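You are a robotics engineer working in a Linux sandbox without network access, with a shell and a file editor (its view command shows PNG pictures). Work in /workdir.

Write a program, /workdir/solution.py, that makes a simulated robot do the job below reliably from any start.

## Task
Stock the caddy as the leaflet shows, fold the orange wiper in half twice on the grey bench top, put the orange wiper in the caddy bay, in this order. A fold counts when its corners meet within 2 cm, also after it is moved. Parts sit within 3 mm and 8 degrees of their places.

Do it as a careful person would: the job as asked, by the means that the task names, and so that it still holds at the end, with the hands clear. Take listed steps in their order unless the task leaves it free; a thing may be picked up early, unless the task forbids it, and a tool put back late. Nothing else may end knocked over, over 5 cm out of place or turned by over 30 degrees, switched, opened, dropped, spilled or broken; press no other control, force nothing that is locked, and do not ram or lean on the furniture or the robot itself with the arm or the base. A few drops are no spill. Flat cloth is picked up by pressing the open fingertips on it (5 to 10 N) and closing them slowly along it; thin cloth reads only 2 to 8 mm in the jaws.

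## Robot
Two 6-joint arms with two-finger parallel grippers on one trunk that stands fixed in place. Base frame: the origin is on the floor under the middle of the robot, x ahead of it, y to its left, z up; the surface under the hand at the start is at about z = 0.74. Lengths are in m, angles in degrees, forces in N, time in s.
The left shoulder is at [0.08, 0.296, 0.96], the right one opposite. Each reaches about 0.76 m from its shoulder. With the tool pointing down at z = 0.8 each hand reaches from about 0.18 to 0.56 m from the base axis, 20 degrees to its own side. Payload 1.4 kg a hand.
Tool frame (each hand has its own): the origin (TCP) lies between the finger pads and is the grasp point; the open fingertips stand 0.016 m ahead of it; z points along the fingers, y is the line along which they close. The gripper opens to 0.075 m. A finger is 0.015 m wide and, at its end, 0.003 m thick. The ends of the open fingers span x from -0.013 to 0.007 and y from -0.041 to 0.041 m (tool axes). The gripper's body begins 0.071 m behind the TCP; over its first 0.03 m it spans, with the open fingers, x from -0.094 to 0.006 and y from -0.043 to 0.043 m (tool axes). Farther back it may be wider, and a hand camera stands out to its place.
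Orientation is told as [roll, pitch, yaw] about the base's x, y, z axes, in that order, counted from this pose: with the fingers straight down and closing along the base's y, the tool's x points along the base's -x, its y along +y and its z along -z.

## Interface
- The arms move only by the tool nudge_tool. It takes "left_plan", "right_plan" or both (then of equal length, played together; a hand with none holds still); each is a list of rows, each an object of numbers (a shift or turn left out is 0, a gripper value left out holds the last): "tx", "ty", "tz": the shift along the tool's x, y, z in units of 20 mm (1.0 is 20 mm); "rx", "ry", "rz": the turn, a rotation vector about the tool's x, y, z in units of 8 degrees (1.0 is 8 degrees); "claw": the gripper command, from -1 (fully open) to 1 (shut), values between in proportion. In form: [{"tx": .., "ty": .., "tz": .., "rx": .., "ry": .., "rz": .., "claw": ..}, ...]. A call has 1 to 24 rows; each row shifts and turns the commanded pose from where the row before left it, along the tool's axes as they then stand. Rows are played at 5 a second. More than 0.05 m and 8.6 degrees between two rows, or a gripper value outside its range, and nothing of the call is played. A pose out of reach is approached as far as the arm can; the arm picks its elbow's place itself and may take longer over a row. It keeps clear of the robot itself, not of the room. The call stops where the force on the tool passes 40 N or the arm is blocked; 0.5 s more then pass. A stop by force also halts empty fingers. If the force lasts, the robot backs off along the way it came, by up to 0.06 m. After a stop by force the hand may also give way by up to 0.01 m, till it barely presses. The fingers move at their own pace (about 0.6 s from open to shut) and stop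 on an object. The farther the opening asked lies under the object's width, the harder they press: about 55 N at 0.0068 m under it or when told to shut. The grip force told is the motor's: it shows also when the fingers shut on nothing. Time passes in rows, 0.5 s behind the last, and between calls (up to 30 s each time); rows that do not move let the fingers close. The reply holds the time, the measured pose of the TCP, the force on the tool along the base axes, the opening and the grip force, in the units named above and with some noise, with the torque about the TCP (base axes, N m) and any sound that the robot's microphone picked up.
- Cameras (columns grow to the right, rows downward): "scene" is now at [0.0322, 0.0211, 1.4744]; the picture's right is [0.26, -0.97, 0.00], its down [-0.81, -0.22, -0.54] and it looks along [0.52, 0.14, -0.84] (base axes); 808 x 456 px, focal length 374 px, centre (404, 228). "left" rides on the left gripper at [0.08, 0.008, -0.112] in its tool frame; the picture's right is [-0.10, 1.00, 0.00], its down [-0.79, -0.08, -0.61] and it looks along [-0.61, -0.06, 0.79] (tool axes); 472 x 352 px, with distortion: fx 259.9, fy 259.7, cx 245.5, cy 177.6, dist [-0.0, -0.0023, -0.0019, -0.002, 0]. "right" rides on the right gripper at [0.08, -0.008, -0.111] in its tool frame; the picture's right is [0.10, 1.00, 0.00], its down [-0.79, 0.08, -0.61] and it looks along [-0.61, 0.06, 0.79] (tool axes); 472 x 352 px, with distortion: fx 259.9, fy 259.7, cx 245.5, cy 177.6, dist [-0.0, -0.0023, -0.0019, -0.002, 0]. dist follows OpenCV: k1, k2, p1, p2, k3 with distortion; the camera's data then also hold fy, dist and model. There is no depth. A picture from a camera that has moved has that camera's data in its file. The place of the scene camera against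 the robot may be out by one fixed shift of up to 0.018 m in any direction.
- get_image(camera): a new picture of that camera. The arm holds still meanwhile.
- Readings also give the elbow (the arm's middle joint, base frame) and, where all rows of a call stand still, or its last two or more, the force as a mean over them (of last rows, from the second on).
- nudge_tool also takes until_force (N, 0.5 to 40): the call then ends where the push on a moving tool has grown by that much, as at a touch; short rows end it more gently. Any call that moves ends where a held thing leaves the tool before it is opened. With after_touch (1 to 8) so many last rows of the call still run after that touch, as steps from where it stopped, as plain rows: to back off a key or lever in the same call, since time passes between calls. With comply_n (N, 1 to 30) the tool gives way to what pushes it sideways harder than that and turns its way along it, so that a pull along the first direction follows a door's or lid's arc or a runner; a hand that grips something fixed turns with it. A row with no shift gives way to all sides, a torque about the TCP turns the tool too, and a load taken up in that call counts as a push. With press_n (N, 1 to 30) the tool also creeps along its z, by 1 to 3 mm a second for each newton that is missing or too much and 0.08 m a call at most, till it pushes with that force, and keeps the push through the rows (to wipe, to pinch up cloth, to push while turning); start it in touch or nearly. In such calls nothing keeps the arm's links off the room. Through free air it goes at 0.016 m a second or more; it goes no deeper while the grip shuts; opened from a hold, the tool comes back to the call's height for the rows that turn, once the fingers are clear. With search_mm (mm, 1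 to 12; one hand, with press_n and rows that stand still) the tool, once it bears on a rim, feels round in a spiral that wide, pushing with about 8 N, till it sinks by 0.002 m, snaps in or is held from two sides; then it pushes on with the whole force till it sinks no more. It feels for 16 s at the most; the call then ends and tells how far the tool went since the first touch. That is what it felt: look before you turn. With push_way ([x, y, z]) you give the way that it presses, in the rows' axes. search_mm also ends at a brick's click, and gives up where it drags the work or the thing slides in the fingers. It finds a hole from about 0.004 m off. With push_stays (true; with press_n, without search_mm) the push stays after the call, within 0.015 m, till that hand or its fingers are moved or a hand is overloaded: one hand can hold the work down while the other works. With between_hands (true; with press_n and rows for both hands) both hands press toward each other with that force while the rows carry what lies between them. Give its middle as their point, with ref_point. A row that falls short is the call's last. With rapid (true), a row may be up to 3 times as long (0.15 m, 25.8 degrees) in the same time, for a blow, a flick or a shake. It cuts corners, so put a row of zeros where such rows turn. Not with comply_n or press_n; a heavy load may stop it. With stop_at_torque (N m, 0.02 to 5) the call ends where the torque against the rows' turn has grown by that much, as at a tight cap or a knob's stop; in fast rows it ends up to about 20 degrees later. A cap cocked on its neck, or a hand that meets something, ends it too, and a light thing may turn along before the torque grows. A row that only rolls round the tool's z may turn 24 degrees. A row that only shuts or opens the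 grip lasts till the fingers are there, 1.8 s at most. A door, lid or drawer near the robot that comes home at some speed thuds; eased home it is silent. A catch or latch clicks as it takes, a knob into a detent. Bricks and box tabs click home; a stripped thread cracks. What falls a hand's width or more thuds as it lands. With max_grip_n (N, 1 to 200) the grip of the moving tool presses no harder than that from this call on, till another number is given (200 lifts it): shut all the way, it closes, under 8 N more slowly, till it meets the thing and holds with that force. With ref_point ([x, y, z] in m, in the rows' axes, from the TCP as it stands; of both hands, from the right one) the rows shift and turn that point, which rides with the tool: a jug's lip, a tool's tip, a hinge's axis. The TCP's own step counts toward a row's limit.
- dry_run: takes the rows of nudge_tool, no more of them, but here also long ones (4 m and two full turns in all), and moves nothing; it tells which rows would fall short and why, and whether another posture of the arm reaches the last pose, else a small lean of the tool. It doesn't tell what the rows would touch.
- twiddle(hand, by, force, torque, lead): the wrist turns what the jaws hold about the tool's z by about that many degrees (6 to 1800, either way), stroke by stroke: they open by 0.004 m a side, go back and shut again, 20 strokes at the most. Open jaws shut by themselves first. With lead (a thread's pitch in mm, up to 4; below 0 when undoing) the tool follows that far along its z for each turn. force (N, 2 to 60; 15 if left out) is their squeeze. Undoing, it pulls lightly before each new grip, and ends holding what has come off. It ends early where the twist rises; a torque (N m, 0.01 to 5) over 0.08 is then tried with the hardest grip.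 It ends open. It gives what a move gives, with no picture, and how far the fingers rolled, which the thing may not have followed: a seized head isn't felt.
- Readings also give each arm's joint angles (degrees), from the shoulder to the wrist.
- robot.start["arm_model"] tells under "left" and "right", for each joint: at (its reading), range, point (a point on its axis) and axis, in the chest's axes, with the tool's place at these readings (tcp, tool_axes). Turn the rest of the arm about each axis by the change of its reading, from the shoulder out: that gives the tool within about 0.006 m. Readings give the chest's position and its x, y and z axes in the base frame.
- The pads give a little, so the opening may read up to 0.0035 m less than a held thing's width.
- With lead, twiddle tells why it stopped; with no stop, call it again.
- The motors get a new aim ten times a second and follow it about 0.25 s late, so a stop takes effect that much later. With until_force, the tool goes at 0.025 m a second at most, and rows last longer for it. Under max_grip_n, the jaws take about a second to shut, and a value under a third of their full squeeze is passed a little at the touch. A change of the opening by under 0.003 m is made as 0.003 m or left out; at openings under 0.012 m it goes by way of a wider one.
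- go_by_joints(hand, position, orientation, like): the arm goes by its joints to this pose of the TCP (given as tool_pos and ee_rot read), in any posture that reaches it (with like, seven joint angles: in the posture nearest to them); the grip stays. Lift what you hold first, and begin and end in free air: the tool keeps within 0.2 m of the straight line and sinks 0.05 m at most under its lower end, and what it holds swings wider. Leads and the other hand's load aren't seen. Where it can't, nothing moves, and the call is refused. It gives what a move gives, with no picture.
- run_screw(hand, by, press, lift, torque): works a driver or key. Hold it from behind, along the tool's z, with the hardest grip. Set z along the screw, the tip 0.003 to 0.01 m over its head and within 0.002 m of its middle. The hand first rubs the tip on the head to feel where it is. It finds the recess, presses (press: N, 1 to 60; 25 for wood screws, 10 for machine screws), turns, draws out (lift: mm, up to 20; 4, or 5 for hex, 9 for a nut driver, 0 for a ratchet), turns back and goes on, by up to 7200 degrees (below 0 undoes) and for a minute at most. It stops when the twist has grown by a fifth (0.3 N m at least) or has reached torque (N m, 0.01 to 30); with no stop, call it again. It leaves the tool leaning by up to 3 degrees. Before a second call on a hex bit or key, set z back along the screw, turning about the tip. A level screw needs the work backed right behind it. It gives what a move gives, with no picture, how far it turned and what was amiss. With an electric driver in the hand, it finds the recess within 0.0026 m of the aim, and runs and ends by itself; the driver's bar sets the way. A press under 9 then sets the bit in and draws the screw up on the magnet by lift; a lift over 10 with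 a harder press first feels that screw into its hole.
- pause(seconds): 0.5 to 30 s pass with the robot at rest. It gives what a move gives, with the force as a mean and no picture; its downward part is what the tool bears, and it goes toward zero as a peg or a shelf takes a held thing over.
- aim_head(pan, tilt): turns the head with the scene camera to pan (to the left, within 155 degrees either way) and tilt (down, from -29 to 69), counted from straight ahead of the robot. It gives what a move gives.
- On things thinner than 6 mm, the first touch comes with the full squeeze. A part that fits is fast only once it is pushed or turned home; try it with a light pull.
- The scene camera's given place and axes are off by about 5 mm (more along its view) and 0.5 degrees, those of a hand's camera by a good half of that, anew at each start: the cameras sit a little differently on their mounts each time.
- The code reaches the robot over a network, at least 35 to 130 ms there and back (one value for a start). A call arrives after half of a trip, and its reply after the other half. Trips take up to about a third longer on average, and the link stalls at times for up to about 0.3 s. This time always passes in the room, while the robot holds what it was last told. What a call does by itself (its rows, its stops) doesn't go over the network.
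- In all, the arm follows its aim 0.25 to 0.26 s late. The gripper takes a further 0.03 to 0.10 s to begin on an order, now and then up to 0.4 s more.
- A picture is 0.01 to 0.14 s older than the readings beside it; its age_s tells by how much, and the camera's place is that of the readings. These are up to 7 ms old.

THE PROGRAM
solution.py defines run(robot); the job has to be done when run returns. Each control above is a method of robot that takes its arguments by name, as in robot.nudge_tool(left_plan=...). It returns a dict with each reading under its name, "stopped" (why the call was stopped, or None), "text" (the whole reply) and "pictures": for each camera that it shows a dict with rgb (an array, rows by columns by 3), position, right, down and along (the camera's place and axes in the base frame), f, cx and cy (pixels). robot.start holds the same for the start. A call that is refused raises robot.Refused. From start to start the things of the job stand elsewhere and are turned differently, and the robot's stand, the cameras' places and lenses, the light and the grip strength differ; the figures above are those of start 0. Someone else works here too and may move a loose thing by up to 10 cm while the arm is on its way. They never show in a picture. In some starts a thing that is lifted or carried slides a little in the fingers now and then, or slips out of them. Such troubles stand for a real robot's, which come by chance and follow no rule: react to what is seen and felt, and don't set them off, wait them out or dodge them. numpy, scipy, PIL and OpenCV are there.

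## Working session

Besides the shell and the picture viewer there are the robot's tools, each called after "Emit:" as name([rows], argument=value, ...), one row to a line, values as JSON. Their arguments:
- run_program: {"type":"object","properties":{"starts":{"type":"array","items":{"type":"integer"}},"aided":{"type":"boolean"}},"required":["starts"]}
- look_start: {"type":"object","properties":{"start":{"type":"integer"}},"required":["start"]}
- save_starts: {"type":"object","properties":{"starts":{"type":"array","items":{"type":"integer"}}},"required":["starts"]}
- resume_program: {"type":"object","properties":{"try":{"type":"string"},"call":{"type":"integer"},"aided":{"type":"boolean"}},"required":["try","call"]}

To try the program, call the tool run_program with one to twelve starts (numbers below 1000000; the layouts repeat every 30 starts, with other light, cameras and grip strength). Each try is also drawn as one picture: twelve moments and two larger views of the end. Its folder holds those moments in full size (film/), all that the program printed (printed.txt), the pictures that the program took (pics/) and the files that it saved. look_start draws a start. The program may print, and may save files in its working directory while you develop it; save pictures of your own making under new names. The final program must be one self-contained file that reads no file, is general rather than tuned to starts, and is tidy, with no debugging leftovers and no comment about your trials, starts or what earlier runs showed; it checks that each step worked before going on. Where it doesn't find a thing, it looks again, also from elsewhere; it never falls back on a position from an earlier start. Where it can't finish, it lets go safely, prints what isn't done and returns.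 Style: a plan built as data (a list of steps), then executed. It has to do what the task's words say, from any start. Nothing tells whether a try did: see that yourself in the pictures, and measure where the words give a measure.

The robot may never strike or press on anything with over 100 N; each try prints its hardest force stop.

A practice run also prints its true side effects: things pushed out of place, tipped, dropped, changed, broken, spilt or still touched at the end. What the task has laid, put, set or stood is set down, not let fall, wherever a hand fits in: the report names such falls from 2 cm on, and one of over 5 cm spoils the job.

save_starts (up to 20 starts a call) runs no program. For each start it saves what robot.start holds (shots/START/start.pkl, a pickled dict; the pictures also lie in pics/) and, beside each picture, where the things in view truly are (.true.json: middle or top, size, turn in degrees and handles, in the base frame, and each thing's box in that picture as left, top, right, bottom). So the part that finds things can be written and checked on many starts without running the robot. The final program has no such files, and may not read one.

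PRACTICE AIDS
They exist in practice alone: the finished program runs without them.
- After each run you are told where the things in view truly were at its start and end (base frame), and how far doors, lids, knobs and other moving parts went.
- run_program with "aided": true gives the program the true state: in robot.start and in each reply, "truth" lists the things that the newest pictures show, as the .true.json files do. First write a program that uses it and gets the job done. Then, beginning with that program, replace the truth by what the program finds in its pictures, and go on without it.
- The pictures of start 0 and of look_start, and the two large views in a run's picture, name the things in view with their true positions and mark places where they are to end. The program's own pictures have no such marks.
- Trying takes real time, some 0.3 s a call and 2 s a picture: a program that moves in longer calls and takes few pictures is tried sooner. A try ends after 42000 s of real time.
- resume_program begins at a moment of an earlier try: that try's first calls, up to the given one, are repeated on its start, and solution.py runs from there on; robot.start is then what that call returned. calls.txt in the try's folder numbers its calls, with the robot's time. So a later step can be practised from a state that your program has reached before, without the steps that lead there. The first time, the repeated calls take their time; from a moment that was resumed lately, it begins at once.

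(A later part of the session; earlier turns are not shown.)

View /workdir/view/v.png

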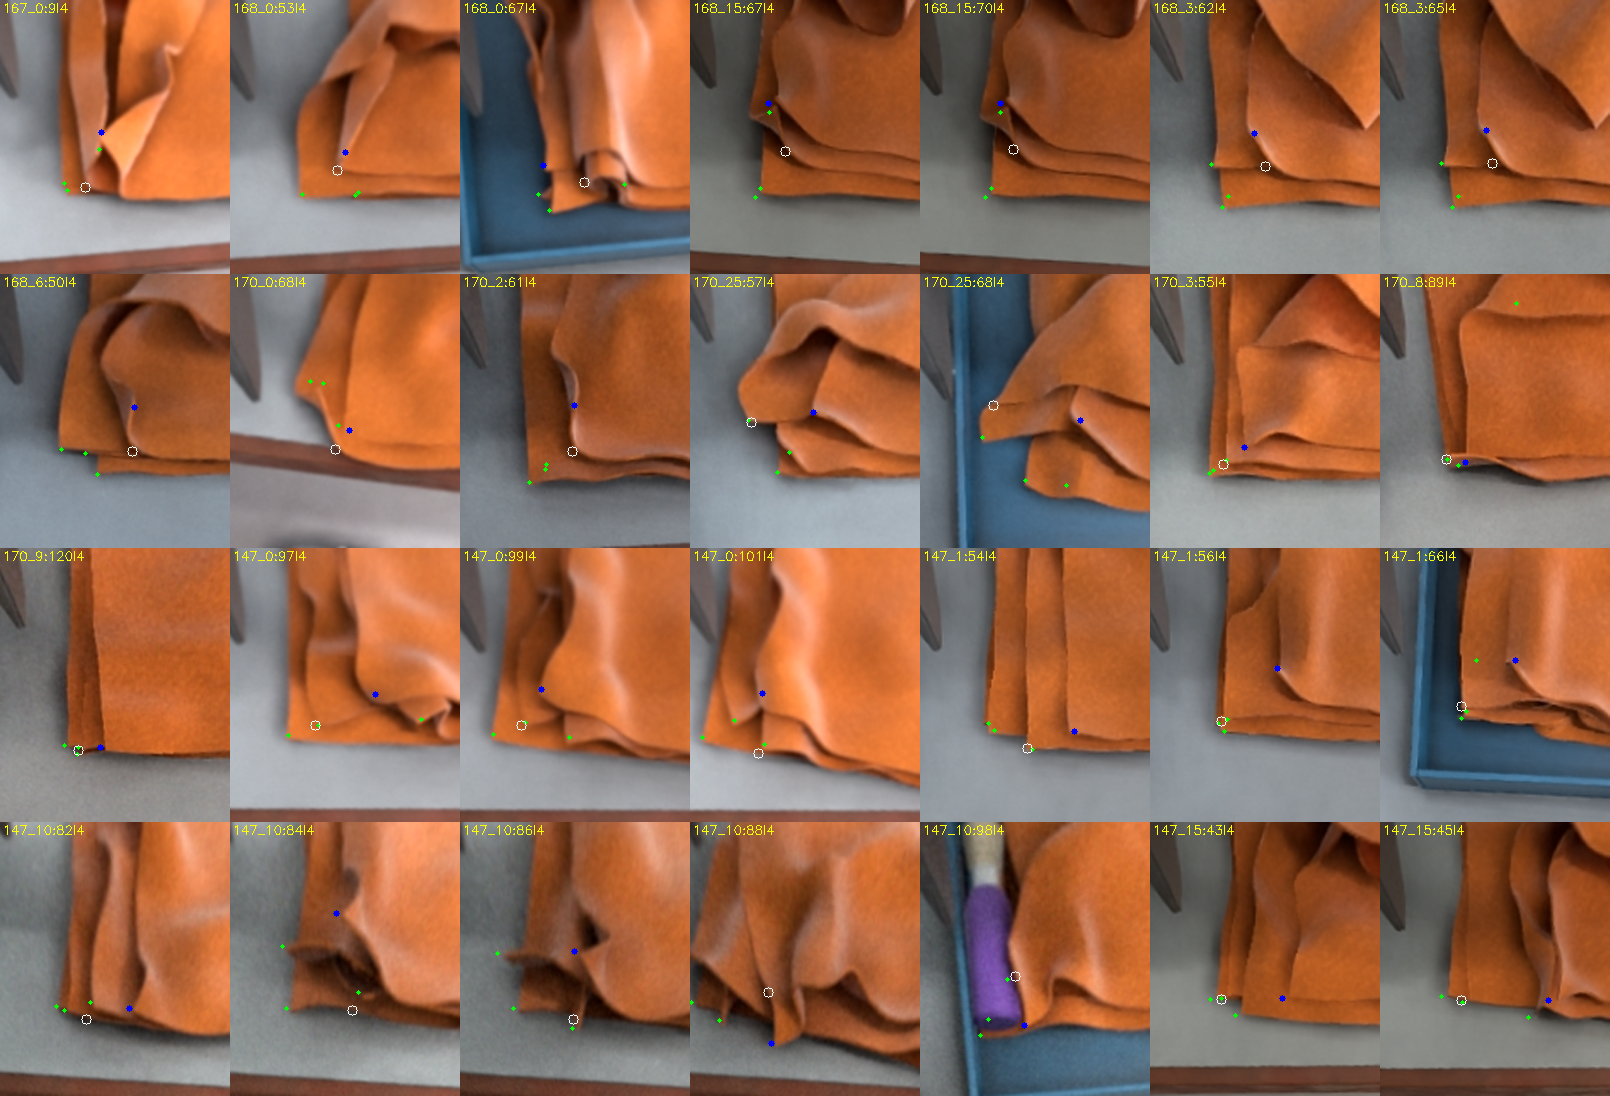

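```bash
cd /workdir/dev; ls; wc -l src/*; cat build.py; cat B.sh; cat plan.py
```

```text
B.sh
D.sh
E.sh
FF.sh
L.sh
RR.sh
S.sh
SS.sh
V.sh
X.py
a1.py
a2.py
a3.py
a4.py
a5.py
a6.py
a7.py
an1.py
an2.py
build.py
c1.py
c10.py
c11.py
c12.py
c12lib.py
c13.py
c14.py
c14lib.py
c15.py
c16.py
c17.py
c18.py
c19.py
c2.py
c20.py
c21.py
c22.py
c23.py
c24.py
c25.py
c26.py
c27.py
c28.py
c29.py
c3.py
c30.py
c31.py
c32.py
c33.py
c34.py
c35.py
c36.py
c37.py
c38.py
c39.py
c4.py
c40.py
c41.py
c42.py
c43.py
c43lib.py
c44.py
c45t.py
c46t.py
c47t.py
c48t.py
c49.py
c5.py
c50t.py
c51t.py
c52.py
c53.py
c54.py
c6.py
c7.py
c8.py
c8lib.py
c9.py
cal.pkl
calcache.pkl
cat136.pkl
chk.py
crop.py
cu.py
cur.py
cyc.py
d1.py
d2.py
dbg.py
e.py
e1.py
e10.py
e11.py
e12.py
e13.py
e14.py
e15.py
e16.py
e17.py
e18.py
e19.py
e2.py
e20.py
e20lib.py
e3.py
e4.py
e5.py
e6.py
e7.py
e8.py
e9.py
ed.py
empty.py
explore.py
f1.py
f2.py
f3.py
f4.py
f5.py
feat0.pkl
feat1.pkl
fit1.py
fit2.py
fit3.py
fit4.py
fit5.py
full.py
g1.py
g2.py
geo0.py
hand0.py
heaps.py
held136.pkl
hyp0.pkl
hyp1.pkl
jaw.py
k1.py
k2.py
k3.py
k4.py
k5.py
keepD.pkl
kin.py
lib.py
loop.py
mix.py
mm.py
mock.py
mont.py
mv.py
none.py
old_62.py
old_62b.py
old_62e.py
old_64e.py
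old_64f.py
old_64g.py
old_64h.py
old_66.py
old_66_folding.py
old_66b.py
old_66c.py
old_66d.py
old_66e.py
old_66f.py
old_66g.py
old_66h.py
old_66i.py
old_66j.py
old_66k.py
old_66l.py
old_66m.py
old_66n.py
old_66o.py
old_66p.py
old_66q.py
old_66r.py
old_66s.py
old_arm.py
old_fold1.py
old_fold2.py
old_handling.py
old_wiper.py
old_wiper2.py
old_wiper3.py
p1.py
p1fit.py
parts0.py
parts1.py
patches.pkl
plan.py
plies.pkl
q1.py
q10.py
q11.py
q11a.txt
q2.py
q20.py
q21.py
q22.py
q23.py
q24.py
q3.py
q4.py
q5.py
q6.py
q7.py
q8.py
q9.py
r1.py
r10.py
r11.py
r12.py
r13.py
r14.py
r15.py
r2.py
r3.py
r4.py
r5.py
r6.py
r7.py
r8.py
r9.py
regrip.py
rooms.py
s1.py
s2.py
s3.py
sc.py
src
src_bak168
sv.py
t1.py
t2.py
t_b.py
t_f.py
t_far.py
t_h.py
t_l.py
t_r.py
t_reach.py
t_s.py
t_u.py
t_vp.py
tips0.py
top.py
trk.py
tu.py
vs.py
zoom.py
zz.py
   109 src/00_head.py
   307 src/10_arm.py
   105 src/20_view.py
   148 src/25_things.py
   286 src/30_deck.py
   167 src/35_parts.py
   198 src/40_room.py
   218 src/45_survey.py
   321 src/50_stocking.py
   162 src/60_wiper.py
   225 src/62_handling.py
   180 src/64_spreading.py
   420 src/66_folding.py
   113 src/90_run.py
  2959 total
#!/usr/bin/env python3
"""build.py [exp.py|dev|final] [start to use when resuming] : solution.py from src/ (+ dbg + experiment); also lib.py for offline use"""
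import sys,glob,os,re,pickle
import numpy as np
os.chdir(os.path.dirname(os.path.abspath(__file__)))
src=''.join(open(f).read() for f in sorted(glob.glob('src/*.py')))
cal=pickle.load(open('calcache.pkl','rb')) if os.path.exists('calcache.pkl') else {}
L=lambda a:np.round(a,6).tolist()
for f in sorted(glob.glob('../runs/*/s*_cal.pkl')):
    c=pickle.load(open(f,'rb'))
    if int(f.split('/')[2].split('_')[0])<=136:
        for a,b in c['arms'].values():
            if len(a)==12: a[8]-=0.001
    if c.get('sig') and len(c['arms']['left'][0])==12: cal[c['sig']]=dict(start=int(f.split('/')[2].split('start')[1]),caddy=L(c['caddy']),scene=L(c['scene']),arms={h:(L(a),L(b)) for h,(a,b) in c['arms'].items()})
pickle.dump(cal,open('calcache.pkl','wb'))
use=[s for s,c in cal.items() if len(sys.argv)>2 and c['start']==int(sys.argv[2])]
d=open('dbg.py').read()+f'\n_CAL={cal!r}\n_USE={use[0] if use else None}\n'
open('lib.py','w').write(src+'\n'+d+'\n_D.on=False\n')
if len(sys.argv)>1:
    if sys.argv[1]=='final':
        out=''.join(l for l in src.splitlines(True) if not l.rstrip().endswith('#dbg')).rstrip()+'\n'
    else:
        out=src+'\n'+d+'\n'+(open(sys.argv[1]).read() if sys.argv[1]!='dev' else '')+'\n_run=run\ndef run(robot):\n    try: _run(Rec(robot))\n    except Exception:\n        import traceback; dbg(traceback.format_exc()[-900:])\n'
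    compile(out,'solution.py','exec'); open('../solution.py','w').write(out)
#!/bin/bash
# B.sh template 'args' [start] [lib]
cd /workdir/dev; (cat ${4:-loop.py}; sed "s/ARGS/$2/" $1) > cur.py; python3 build.py cur.py ${3:-25}
real_run=run
APART=0.028
def layout_of(robot):
    return _CAL.get(start_sig(robot),{}).get('start')
def run(robot):
    n=layout_of(robot); parts,_D.until=ARGS
    with suppress(TimeUp):
        if n is None: _D.until+=100; return real_run(robot)
        rig,caddy=dev_setup(robot); plan=make_plan()
        if n in parts: room=replace(find_room(rig.look('scene'),rig.arms),caddy=caddy)
        else: room=dev_room(caddy,rig.arms); plan=plan[-5:]
        while True:
            dbg('DONE',execute(plan,rig,room)); plan=plan[-5:]
```

```bash
cd /workdir/dev; cat src/66_folding.py src/90_run.py
```

```text
# ---------------------------------------------------------------- folding the wiper

HALF_SIDE = WIPER_SIDE / 2
TAUT = 0.003
# For a number of plies: how deep their edge is gathered, how high the finger on them stands, and the weight on the fingers.
GATHERS = {1: (0.032, 0.0014, 4.5), 2: (0.036, 0.0038, 4.5), 4: (0.06, 0.0065, 5.0)}
# The patch of bench, along the edge and inward from the fingertips, that shows once all plies are gathered.
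BARED = {2: Chart((-0.02, -0.024), (-0.005, -0.015), 0.002), 4: Chart((0.005, -0.055), (0.02, -0.043), 0.002)}
# Stations of a held edge: how far it is inward of its place, and how high.
DRAWING = [(0.292, 0.303), (0.231, 0.256), (0.165, 0.216), (0.099, 0.161), (0.05, 0.099), (0.017, 0.047), (0, 0.008)]
TRAILING = [(0.215, 0.165), (0.19, 0.128), (0.15, 0.112), (0.11, 0.095), (0.07, 0.068), (0.03, 0.035), (0, 0.012)]
# Stretches of the ways over the second fold and into the bay, each with the hand's roll, turn and lean at its end.
FLIPPING = [([(0.26, 0.05), (0.23, 0.088), (0.173, 0.11), (0.121, 0.1)], (35, 30, 15)),
            ([(0.073, 0.067)], (50, 25, 10)),
            ([(0.046, 0.04), (0.029, 0.026), (0.021, 0.014)], (60, 0, 0))]
INTO_BAY = [([(0.14, 0.1), (0.12, 0.085), (0.095, 0.068), (0.07, 0.05), (0.044, 0.036)], (5, 0, 0)),
            ([(0.048, 0.026), (0.052, 0.016)], (30, 0, 0))]
# Stations of a corner that is shifted: the share of the shift that is still to go, and the height.
SHIFTING = [(-0.5, 0.03), (0, 0.03), (0, 0.012)]
END_GAP, CREEP, STOW_GAP = 0.03, 0.003, 0.06
CORNER_OPENING, INSETS = 0.036, {"left": 0.003, "right": 0.005}
MATCHED, APART = (0.009, 0.011, 0.014, 0.017), 0.019


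@dataclass
class Hem:
    """An edge of the wiper with a corner for each hand. The cloth lies ahead of it, or behind it if it is mirrored."""

    corners: dict
    mirrored: bool = False

    @classmethod
    def near(cls, outline, heading=180):
        """The side of a four-sided outline that faces a heading."""
        return cls({hand: outline.frame[(outline.frame @ level(heading - 45 * side)).argmax()] for hand, side in SIDE.items()})

    @classmethod
    def running(cls, corner, heading, length, mirrored=False):
        return cls({"left": corner, "right": corner + length * level(heading)}, mirrored)

    @property
    def middle(self):
        return np.mean(list(self.corners.values()), 0)

    @property
    def length(self):
        return np.linalg.norm(self.corners["right"] - self.corners["left"])

    @property
    def along(self):
        return unit(self.corners["right"] - self.corners["left"])

    @property
    def inward(self):
        return np.cross(UP, self.along) * (-1 if self.mirrored else 1)


def smooth_hem(outline, far, depth, within):
    """The near or far hem, if it has its full length and the cloth lies smooth for a depth behind it."""
    for left, right in permutations(outline.corners, 2):
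        hem = Hem({"left": left.point, "right": right.point}, far)
        offsets = (outline.points[outline.sure] - hem.middle) @ np.c_[hem.along, hem.inward]
        along, inward = offsets[offsets[:, 1] < depth].T
        flaws = [abs(hem.length - WIPER_SIDE), left.blunt, right.blunt, np.abs(np.minimum(HALF_SIDE - np.abs(along), inward)).max()]
        if hem.along[1] < -0.75 and max(flaws) < 0.1: dbg('hem', far, np.round(flaws, 3), round(outline.area / WIPER_SIDE**2, 2))  #dbg
        if hem.along[1] < -0.75 and max(flaws) < within:
            return hem


def near_hem(outline, within=0.02):
    return smooth_hem(outline, False, 0.04, within)


def gather(edge, inward, facing, plies):
    """A pinch that takes all plies at a point of an edge: one fingertip pins them, the other sweeps along the bench."""
    depth, rise, weight = GATHERS[plies]
    place = edge + (depth - 0.008) / 2 * inward + (BENCH_Z - WIPER_Z + 0.0008 + 0.33 * rise) * UP
    return Pinch(place, inward, depth + 0.008, inward * (depth + 0.008) / 2, facing, rise=rise, weight=weight)


def edge_gathers(hem, hand, inset):
    inside = SIDE[hand] * hem.along
    return [gather(hem.corners[hand] + (gap + inset) * inside, hem.inward, facing * inside, 1) for facing, gap in ((1, 0.006), (-1, 0.021))]


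def middle_pleats(line, hand):
    """Pleats that raise the end of a line across the cloth."""
    inside = SIDE[hand] * line.along
    return [Pinch(line.corners[hand] + gap * inside, level(heading_of(line.inward) + turn), facing=facing * inside, cost=(turn / 10) ** 2)
            for facing, gap in ((1, 0.01), (-1, 0.024)) for turn in (0, -15, 15, -30, 30) if facing == SIDE[hand]]


def hem_holds(room, hem, pinches_at):
    """Holds for both hands at the ends of an edge, or None."""
    if hem is None or min(corner[0] for corner in hem.corners.values()) < room.front + 0.008:
        return None
    holds, cost = best_holds(room, {hand: pinches_at(hem, hand) for hand in SIDE})
    dbg('chosen', cost, holds and [(round(h.heading), h.lean) for h in holds.values()])  #dbg
    return holds if cost < 40 else None


def ends_on(outline, line):
    """A line across the cloth, with its ends on the outline."""
    along, across = ((outline.points - line.middle) @ np.c_[line.along, line.inward]).T
    ends = {hand: along[(np.abs(across) < 0.015) & (side * along < 0)] for hand, side in SIDE.items()}
    return Hem({hand: line.middle + line.along * np.median(np.r_[each, 0]) for hand, each in ends.items()})


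def middle_line(room, outline):
    """The line across the middle of the open cloth, measured from the hem that trailed, and the holds for its ends; or None."""
    hem = room.trailed is not None and smooth_hem(outline, room.trailed == 0, HALF_SIDE + 0.02, 0.023)
    if hem:
        middle = ends_on(outline, Hem({hand: corner + HALF_SIDE * hem.inward - 0.014 * level(0) for hand, corner in hem.corners.items()}))
        holds = hem_holds(room, middle, middle_pleats)
        return holds and (middle, holds)


def lies_flat(rig, room, outline):
    """Whether the cloth lies open and square, where the hands can take it."""
    return bool(outline.area > 0.83 * WIPER_SIDE**2 and middle_line(room, outline))


def lies_halved(rig, room, outline, within=0.022):
    return bool(outline.misfit(HALF_SIDE + 0.005, WIPER_SIDE) < within and Hem.near(outline).length > 1.5 * HALF_SIDE)


def lies_stacked(rig, room, outline):
    """Whether the cloth lies folded twice, with its corners together."""
    return outline.misfit(HALF_SIDE, HALF_SIDE) < 0.04 and corners_apart(rig, room, outline) < APART


def lies_in_bay(rig, room, outline):
    offsets = carry(np.linalg.inv(room.caddy), outline.points) - BAY_MIDDLE
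    return np.abs(offsets[:, :2]).max() < BAY_HALF + 0.008 and lies_stacked(rig, room, outline)


def corner_offsets(outline, hem, corner, depth, within=0.025):
    """How far inward of a hem's expected corner its edge and, for a depth, its side show; None for what is hidden."""
    offsets = (outline.points[outline.sure] - hem.corners[corner]) @ np.c_[hem.inward, SIDE[corner] * hem.along]
    found = [None, None]
    for axis, last in enumerate((0.075, depth)):
        run = offsets[:, 1 - axis] - (found[0] or 0)
        near = (np.abs(offsets[:, axis]) < within) & (run > 0.006) & (run < last)
        if near.sum() > 10:
            found[axis] = np.median(offsets[near, axis])
    dbg('edge off', corner, found)  #dbg
    return found


def sight_edge(rig, edge, within=0.025, depth=0.045):
    """The edge with its corners where the hands' cameras show them."""
    corners = {}
    for hand, corner in edge.corners.items():
        across, along = corner_offsets(Outline(rig.look(hand), corner), edge, hand, depth, within)
        corners[hand] = corner + (across or 0) * edge.inward + (along or 0) * SIDE[hand] * edge.along
    return replace(edge, corners=corners)


def take_hem(rig, room, hem, holds, sighted=True):
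    """Take an edge, sighted again from close by; tells the holds and where each lies from its corner, along the edge and inward."""
    if holds is None:
        raise Trouble("the hands cannot take the wiper where it lies")
    hover_over(rig, room, holds, 0.04)
    seen = sight_edge(rig, hem) if sighted else hem
    holds = {hand: hold.moved(pose_of(seen.corners[hand] - hem.corners[hand])) for hand, hold in holds.items()}
    caught = pinch_up(rig, holds)
    again = {hand: hold.moved(pose_of(0.009 * SIDE[hand] * hem.along)) for hand, hold in holds.items() if hand not in caught}
    if again:
        hover_over(rig, room, again, 0.025)
        caught |= close_on(rig, again)
    holds = {hand: caught[hand] for hand in SIDE}
    offsets = {hand: (hold.pinch.at(0) - seen.corners[hand]) @ np.c_[seen.along, seen.inward] for hand, hold in holds.items()}
    return holds, {hand: offset - [SIDE[hand] * TAUT, 0] for hand, offset in offsets.items()}


def hinged(along):
    """The stiffness of hands that turn most easily about an edge."""
    return np.r_[6 - 5.5 * along[:2] ** 2, 3]


def tracks_over(place, offsets, stations):
    """Ways for both hands through stations: distances inward of their places on an edge, and heights."""
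    return {hand: place.corners[hand] + offset @ [place.along, place.inward] + np.asarray(stations) @ [place.inward, UP] for hand, offset in offsets.items()}


def axes_of(holds):
    return {hand: hold.axes for hand, hold in holds.items()}


def hang_and_lay(rig, room, hem, axes, offsets, place, stations):
    """Lift a held edge to the first station over a place and go through the others; tells the hands' axes for that place."""
    turn = turn_about_z(wrapped(heading_of(place.along) - heading_of(hem.along)))
    axes, tracks = {hand: turn[:3, :3] @ each for hand, each in axes.items()}, tracks_over(place, offsets, stations)
    carry_wiper(rig, room, {hand: track[0] for hand, track in tracks.items()}, axes, stiffness=hinged(unit(hem.along + place.along)))
    rig.look('scene'); W('hanging'); ST('hang')  #dbg
    lead_wiper(rig, room, {hand: track[1:] for hand, track in tracks.items()}, axes, stiffness=hinged(place.along))
    return axes


def open_along(rig, way, weight, opening=0.04, hands=SIDE):
    """Open the hands while they move along a way by half of their opening, and lift them."""
    [rig.look(hand) for hand in hands]; ST('down')  #dbg
    openings = line(0.003, opening, 8)
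    rig.press({hand: [shifted(rig.arms[hand].pose, each / 2 * way) for each in openings] for hand in hands},
              dict.fromkeys(hands, [weight * (0.7 * way - UP)] * len(openings)), dict.fromkeys(hands, openings))
    lift_off(rig, dict.fromkeys(hands, weight), 0.045)


def draw_back(rig, room, near, holds):
    """Hang the open cloth from its near hem and lay it out toward the robot."""
    place = Hem.running(working_corner(room) + [0.006, 0.015, 0], -92, WIPER_SIDE)
    holds, offsets = take_hem(rig, room, near, holds)
    axes = hang_and_lay(rig, room, near, axes_of(holds), offsets, place, DRAWING)
    ends = tracks_over(place, offsets, [0, BENCH_Z - WIPER_Z])
    touch_down(rig, {hand: at_tip(end, axes[hand]) for hand, end in ends.items()}, dict.fromkeys(SIDE, 3.0))
    open_along(rig, -place.inward, 3.0)
    room.trailed = 0


def turn_over(rig, room, near, holds, sighted=True):
    """Hang the open cloth from its near hem and lay it out away from the robot, so that the other hem comes near."""
    place = Hem.running(working_corner(room) + [0.31, -0.005, 0.012], -90, min(near.length + 0.025, WIPER_SIDE), mirrored=True)
    holds, offsets = take_hem(rig, room, near, holds, sighted)
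    hang_and_lay(rig, room, near, axes_of(holds), offsets, place, DRAWING)
    let_go(rig, room)
    room.trailed = 180


def fold_first(rig, room, outline):
    """Lift the cloth by its middle line until the halves hang, and lay them down with their corners toward the robot."""
    if not lies_flat(rig, room, outline):
        raise Trouble("the wiper does not lie flat")
    middle, holds = middle_line(room, outline)
    dbg_flat()  #dbg
    place = Hem.running(working_corner(room) + [0.15, -0.015, 0], -90, WIPER_SIDE, mirrored=True)
    holds, offsets = take_hem(rig, room, middle, holds, sighted=False)
    hang_and_lay(rig, room, middle, axes_of(holds), offsets, place, TRAILING)
    open_along(rig, -place.inward, 0.0)
    room.lowest, room.goes = {}, []


def corner_pleats(hem, corners):
    """Pleats along a hem that take the top ply alone, near its corners."""
    ways = {hand: SIDE[hand] * hem.along for hand in corners}
    return {hand: [Pinch(corner + 0.009 * hem.inward + (0.0105 + CORNER_OPENING / 2) * ways[hand], ways[hand], CORNER_OPENING,
                         ways[hand] * CORNER_OPENING / 2, hem.inward, weight=6.0)] for hand, corner in corners.items()}


def move_corners(rig, room, holds, shifts):
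    """Pinch up corners of the top ply, shift them, and smooth the pleats out again."""
    hover_over(rig, room, holds, 0.025)
    holds = {hand: hold.moved(pose_of(shifts[hand])) for hand, hold in pinch_up(rig, holds).items()}
    if holds:
        tracks = {hand: hold.pinch.at(0) + np.array(SHIFTING) @ [shifts[hand], UP] for hand, hold in holds.items()}
        lead_wiper(rig, room, tracks, axes_of(holds), step=0.012)
        weights, openings = dict.fromkeys(holds, 6.0), line(0.003, CORNER_OPENING + 0.004, 10)
        misses = touch_down(rig, {hand: hold.pose(0) for hand, hold in holds.items()}, weights)
        rig.press({hand: [shifted(hold.pose(0), misses[hand] - each / 2 * hold.pinch.way) for each in openings] for hand, hold in holds.items()},
                  {hand: [-3 * hold.pinch.way - weights[hand] * UP] * len(openings) for hand, hold in holds.items()},
                  dict.fromkeys(holds, openings))
        lift_off(rig, weights, 0.035)


def in_turns(rig, room, pinches):
    """Holds for the pinches: for both hands at once if there is room, else for one while the other is out of the way."""
    holds = len(pinches) == 2 and best_holds(room, pinches)[0]
    if holds:
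        yield holds
        return
    for hand, some in pinches.items():
        park(rig, room, [other(hand)])
        yield choose_holds(room, {hand: some}, rig.arms[other(hand)].balls)


def near_corners(room, outline, hands, plies):
    """The near hem of the folded cloth, and its corners for some hands at the height of the top ply."""
    z = room.floor(outline.middle) + 0.001 * plies
    hem = Hem.near(Outline(outline.view, z=z))
    return hem, {hand: hem.corners[hand] for hand in hands}


def sight_plies(rig, room, outline, hands, plies):
    """For the folded cloth's near corners: the top ply's corner and the outline's tip, from close by."""
    (hem, corners), found = near_corners(room, outline, hands, plies), {}
    for holds in in_turns(rig, room, corner_pleats(hem, corners)):
        hover_over(rig, room, holds, 0.045, FULL_OPENING)
        found |= {hand: ply_corners(rig.look(hand), corners[hand], np.array([hem.inward, SIDE[hand] * hem.along])) for hand in holds}
    return found


def pat_corners(rig, room, outline, hands, plies):
    """Press down the folded cloth's near corners, which curl up where they were held."""
    hem, corners = near_corners(room, outline, hands, plies)
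    ways = {hand: SIDE[hand] * hem.along for hand in hands}
    pinches = {hand: [Pinch(corner + 0.018 * hem.inward + 0.025 * ways[hand] + 0.002 * UP, ways[hand], 0.025, facing=hem.inward)]
               for hand, corner in corners.items()}
    for holds in in_turns(rig, room, pinches):
        weights = dict.fromkeys(holds, 4.0)
        hover_over(rig, room, holds, 0.04)
        touch_down(rig, {hand: hold.pose() for hand, hold in holds.items()}, weights)
        lift_off(rig, weights, 0.04)
    rig.look('left'); ST('patted')  #dbg


def match_corners(rig, room, outline):
    """Bring the top ply's near corners onto the ones that show below them, or that did so before."""
    hem = Hem.near(outline)
    for within in MATCHED:
        tops = {}
        for hand, (tops[hand], tip) in sight_plies(rig, room, outline, SIDE, 2).items():
            if hand not in room.lowest or np.linalg.norm(tip - tops[hand]) > 0.006:
                room.lowest[hand] = tip
        misses = {hand: room.lowest[hand] + INSETS[hand] * SIDE[hand] * hem.along - top for hand, top in tops.items()}
        shifts, worst = {hand: miss + 0.003 * hem.inward for hand, miss in misses.items()}, max(map(np.linalg.norm, misses.values()))
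        dbg_plies(hem, WIPER_Z, tops, shifts, worst, room)  #dbg
        if worst < within:
            return pat_corners(rig, room, outline, SIDE, 2)
        if worst < 0.08 and within != MATCHED[-1]:
            for holds in in_turns(rig, room, corner_pleats(hem, tops)):
                move_corners(rig, room, holds, shifts)
    raise Trouble("the wiper's corners do not meet")


def reopen(rig, room, outline):
    """Open the cloth that lies folded in half by the corners of its top ply."""
    hem = Hem({hand: top for hand, (top, _) in sight_plies(rig, room, outline, SIDE, 2).items()})
    turn_over(rig, room, hem, choose_holds(room, corner_pleats(hem, hem.corners)), sighted=False)


def corners_apart(rig, room, outline):
    """How far the corners of the twice folded cloth lie apart, as far as they show or did so before."""
    top, tip = sight_plies(rig, room, outline, ["left"], 4)["left"]
    dbg_apart(room, outline, top, tip)  #dbg
    return pdist(np.array([top, tip, room.lowest.get("left", tip)])[:, :2]).max()


def side_edge(outline, hand):
    """The folded cloth's edge on a hand's side, from its near corner to its far one."""
    edge = Hem.near(outline, 90 * SIDE[hand])
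    return Hem({"left": edge.corners[other(hand)], "right": edge.corners[hand]}, mirrored=hand == "left")


def sight_corner(rig, hand, edge, depth=0.045):
    """The edge moved to where a hand's camera shows its near corner."""
    across, along = corner_offsets(Outline(rig.look(hand), edge.corners["left"], edge.middle[2]), edge, "left", depth)
    shift = (across or 0) * edge.inward + (along or 0) * edge.along
    return replace(edge, corners={each: point + shift for each, point in edge.corners.items()})


def rolled(axes, roll, turn=0, lean=0):
    """Axes of a hand that has rolled about the edge that it holds, its back toward the left, and then turned and leaned."""
    rolling = Rotation.from_rotvec(roll * level(heading_of(axes[:, 1]) + 90), degrees=True)
    return (Rotation.from_euler("zy", [turn, -lean], degrees=True) * rolling).as_matrix() @ axes


def slip_off(rig, hand, opening):
    """Open a hand with its lower finger at rest, and draw it back, out from under the edge that it held."""
    rig.look(hand); ST('down')  #dbg
    _, across, ahead = rig.arms[hand].pose[:3, :3].T
    rig.shift({hand: opening / 2 * across * np.sign(across[2])}, jaws={hand: opening}, rest=2)
    rig.shift({hand: -0.06 * ahead}, step=0.012)


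def stays_behind(view, edge, plies):
    """Whether a ply still lies on the bench beside the fingers that have gathered an edge."""
    places = at_height(tip_of(view.tool), edge.middle[2]) + BARED[plies].points(0)[..., :2] @ [edge.along, edge.inward]
    dbg_behind(view, places)  #dbg
    return view.sample(view.project(places), wiper_cover(view)).mean() > 0.4


def take_edge(rig, room, hand, edge, inset, plies):
    """Gather all plies of an edge at an inset from its near corner; tells the hand's axes and the inset as it came about."""
    pinch = gather(edge.corners["left"] + inset * edge.along, edge.inward, edge.along, plies)
    holds = choose_holds(room, {hand: [pinch]}, rig.arms[other(hand)].balls)
    hover_over(rig, room, holds, 0.04)
    seen = sight_corner(rig, hand, edge)
    ST('taking')  #dbg
    hold = close_on(rig, {hand: holds[hand].moved(pose_of(seen.middle - edge.middle))})[hand]
    tip = hold.pinch.at(0)
    if stays_behind(rig.look(hand), seen, plies):
        back = {hand: tip - 0.01 * seen.inward + np.outer([0.025, 0.012], UP)}
        lead_wiper(rig, room, back, {hand: rolled(hold.axes, 30 * SIDE[hand])}, stiffness=hinged(seen.along))
        slip_off(rig, hand, 0.035)
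        raise Trouble("the fingers did not catch all plies")
    return hold.axes, (tip - seen.corners["left"]) @ seen.along


def fold_second(rig, room, outline):
    """Take the doubled cloth's right end and bring it over onto the left one."""
    goal = side_edge(outline, "left")
    park(rig, room, ["left"])
    axes, inset = take_edge(rig, room, "right", side_edge(outline, "right"), END_GAP, 2)
    for stations, angles in FLIPPING:
        track = goal.corners["left"] + (inset + CREEP) * goal.along + np.array(stations) @ [goal.inward, UP]
        lead_wiper(rig, room, {"right": track}, {"right": rolled(axes, *angles)}, stiffness=hinged(goal.along), step=0.02, rest=2)
        if stations is not FLIPPING[-1][0]:
            goal = sight_corner(rig, "right", goal, 0.03)
    rig.settle({"right": at_tip(track[-1], rig.arms["right"].pose[:3, :3])}, within=0.003, tries=1)
    dbg('aims', goal.corners["left"], track[-1], tips(rig))  #dbg
    slip_off(rig, "right", 0.016)
    pat_corners(rig, room, look_over(rig, room), ["left"], 4)


def stow_wiper(rig, room, outline):
    """Hang the folded cloth from its open edge and lay it out in the bay from right to left."""
    edge = side_edge(Outline(outline.view, z=room.floor(outline.middle) + 0.002), "left")
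    axes, inset = take_edge(rig, room, "left", edge, STOW_GAP, 4)
    ST('closed')  #dbg
    corner = at_height(carry(room.caddy, BAY_MIDDLE + [-HALF_SIDE / 2, HALF_SIDE / 2, 0]), BAY_Z)
    place = Hem.running(corner, heading_of(room.caddy[:3, 0]), HALF_SIDE, mirrored=True)
    axes, end = rolled(axes, 0, heading_of(place.along) - heading_of(edge.along)), corner + inset * place.along
    carry_wiper(rig, room, {"left": end + 0.14 * place.inward + 0.15 * UP}, {"left": axes}, stiffness=hinged(place.along))
    for stations, angles in INTO_BAY:
        track = end + np.array(stations) @ [place.inward, UP]
        lead_wiper(rig, room, {"left": track}, {"left": rolled(axes, *angles)}, stiffness=hinged(place.along), step=0.02)
        rig.look('left'); ST('stage')  #dbg
    slip_off(rig, "left", 0.035)
    room.lowest = {}




# ---------------------------------------------------------------- the job


@dataclass
class Step:
    """A step of the job: how it is done, how its result is checked, and how the robot gets clear after trouble.

    A step that has spoilt the work goes back to the one named by back_to. When its tries are used up,
    the job goes on without it, unless it is vital.
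    """

    name: str
    do: Callable
    check: Callable
    recover: Callable
    tries: int
    back_to: str = None
    vital: bool = False


def wiper_step(name, do, check, tries, **options):
    def act(rig, room):
        outline, room.wiper = room.wiper or look_over(rig, room), None
        do(rig, room, outline)

    def verify(rig, room):
        room.wiper = look_over(rig, room)
        return check(rig, room, room.wiper)

    return Step(name, act, verify, let_go, tries, **options)


def make_plan():
    spreading = "spread the wiper out"
    return [
        Step("find the parts", survey_room, lambda rig, room: not missing_kinds(room), regain_parts, tries=2),
        *(Step(f"put the {kind.name} into its socket", partial(stock, kind), partial(is_seated, kind), regain_parts, tries=5) for kind in KINDS),
        Step("free the hands", free_hands, lambda rig, room: not room.held, regain_parts, tries=3),
        wiper_step(spreading, spread_wiper, lies_flat, tries=30, vital=True),
        wiper_step("fold the wiper in half", fold_first, partial(lies_halved, within=0.045), tries=6, back_to=spreading, vital=True),
        wiper_step("bring the corners together", match_corners, lies_halved, tries=6, back_to=spreading),
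        wiper_step("fold the wiper in half again", fold_second, lies_stacked, tries=5, back_to=spreading),
        wiper_step("put the wiper into the bay", stow_wiper, lies_in_bay, tries=4, back_to=spreading),
    ]


def attempt(action, rig, room):
    """What an action gives, or the trouble that it ran into."""
    try:
        return action(rig, room)
    except (Trouble, rig.robot.Refused, ValueError) as trouble:
        dbg_trouble(trouble)  #dbg
        print(f"Trouble: {trouble}")
        return Trouble(trouble)


def holds_good(step, rig, room):
    result = attempt(step.check, rig, room)
    return bool(result) and not isinstance(result, Trouble)


def execute(plan, rig, room):
    """Go through the plan, checking each step and repeating what has failed; tells the steps that are not done."""
    names, failures, undone, index = [step.name for step in plan], Counter(), set(), 0
    while index < len(plan):
        step = plan[index]
        dbg_step(step, rig, room)  #dbg
        broken_off = isinstance(attempt(step.do, rig, room), Trouble)
        if broken_off:
            attempt(step.recover, rig, room)
        if not broken_off and holds_good(step, rig, room):
            dbg_result(step, room, True)  #dbg
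            undone.discard(step.name)
            index += 1
            continue
        dbg_result(step, room, False)  #dbg
        failures[step.name] += 1
        undone.add(step.name)
        if failures[step.name] >= step.tries:
            if step.vital:
                return [name for name in names if name in undone or name in names[index:]]
            index += 1
        elif step.back_to and not (broken_off and failures[step.name] % 2 and holds_good(plan[index - 1], rig, room)):
            index = names.index(step.back_to)
    return [name for name in names if name in undone]


def get_bearings(rig, _=None):
    """Find the caddy and the room, and fit the arms and the scene camera to them."""
    rig.swing({hand: park_pose(hand) for hand in SIDE})
    rig.take(rig.robot.aim_head(pan=0, tilt=HEAD_TILT))
    view = rig.look("scene")
    room = find_room(view, rig.arms)
    caddy = calibrate(rig, room)
    _D.caddy = caddy  #dbg
    view = rig.look("scene")
    rig.scene_error = fit_scene_camera(view, caddy, find_room(view, rig.arms).caddy)
    dbg_save("cal", sig=start_sig(rig.robot), caddy=caddy, arms={h: (a.errors, a.camera_error) for h, a in rig.arms.items()}, scene=rig.scene_error)  #dbg
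    return replace(find_room(rig.look("scene"), rig.arms), caddy=caddy)


def run(robot):
    rig, plan = Rig(robot), make_plan()
    undone = [step.name for step in plan]
    for _ in range(3):
        room = attempt(get_bearings, rig, None)
        if not isinstance(room, Trouble):
            undone = execute(plan, rig, room)
            attempt(free_hands, rig, room)
            break
    print("Not done: " + "; ".join(undone) if undone else "The job is done.")
```

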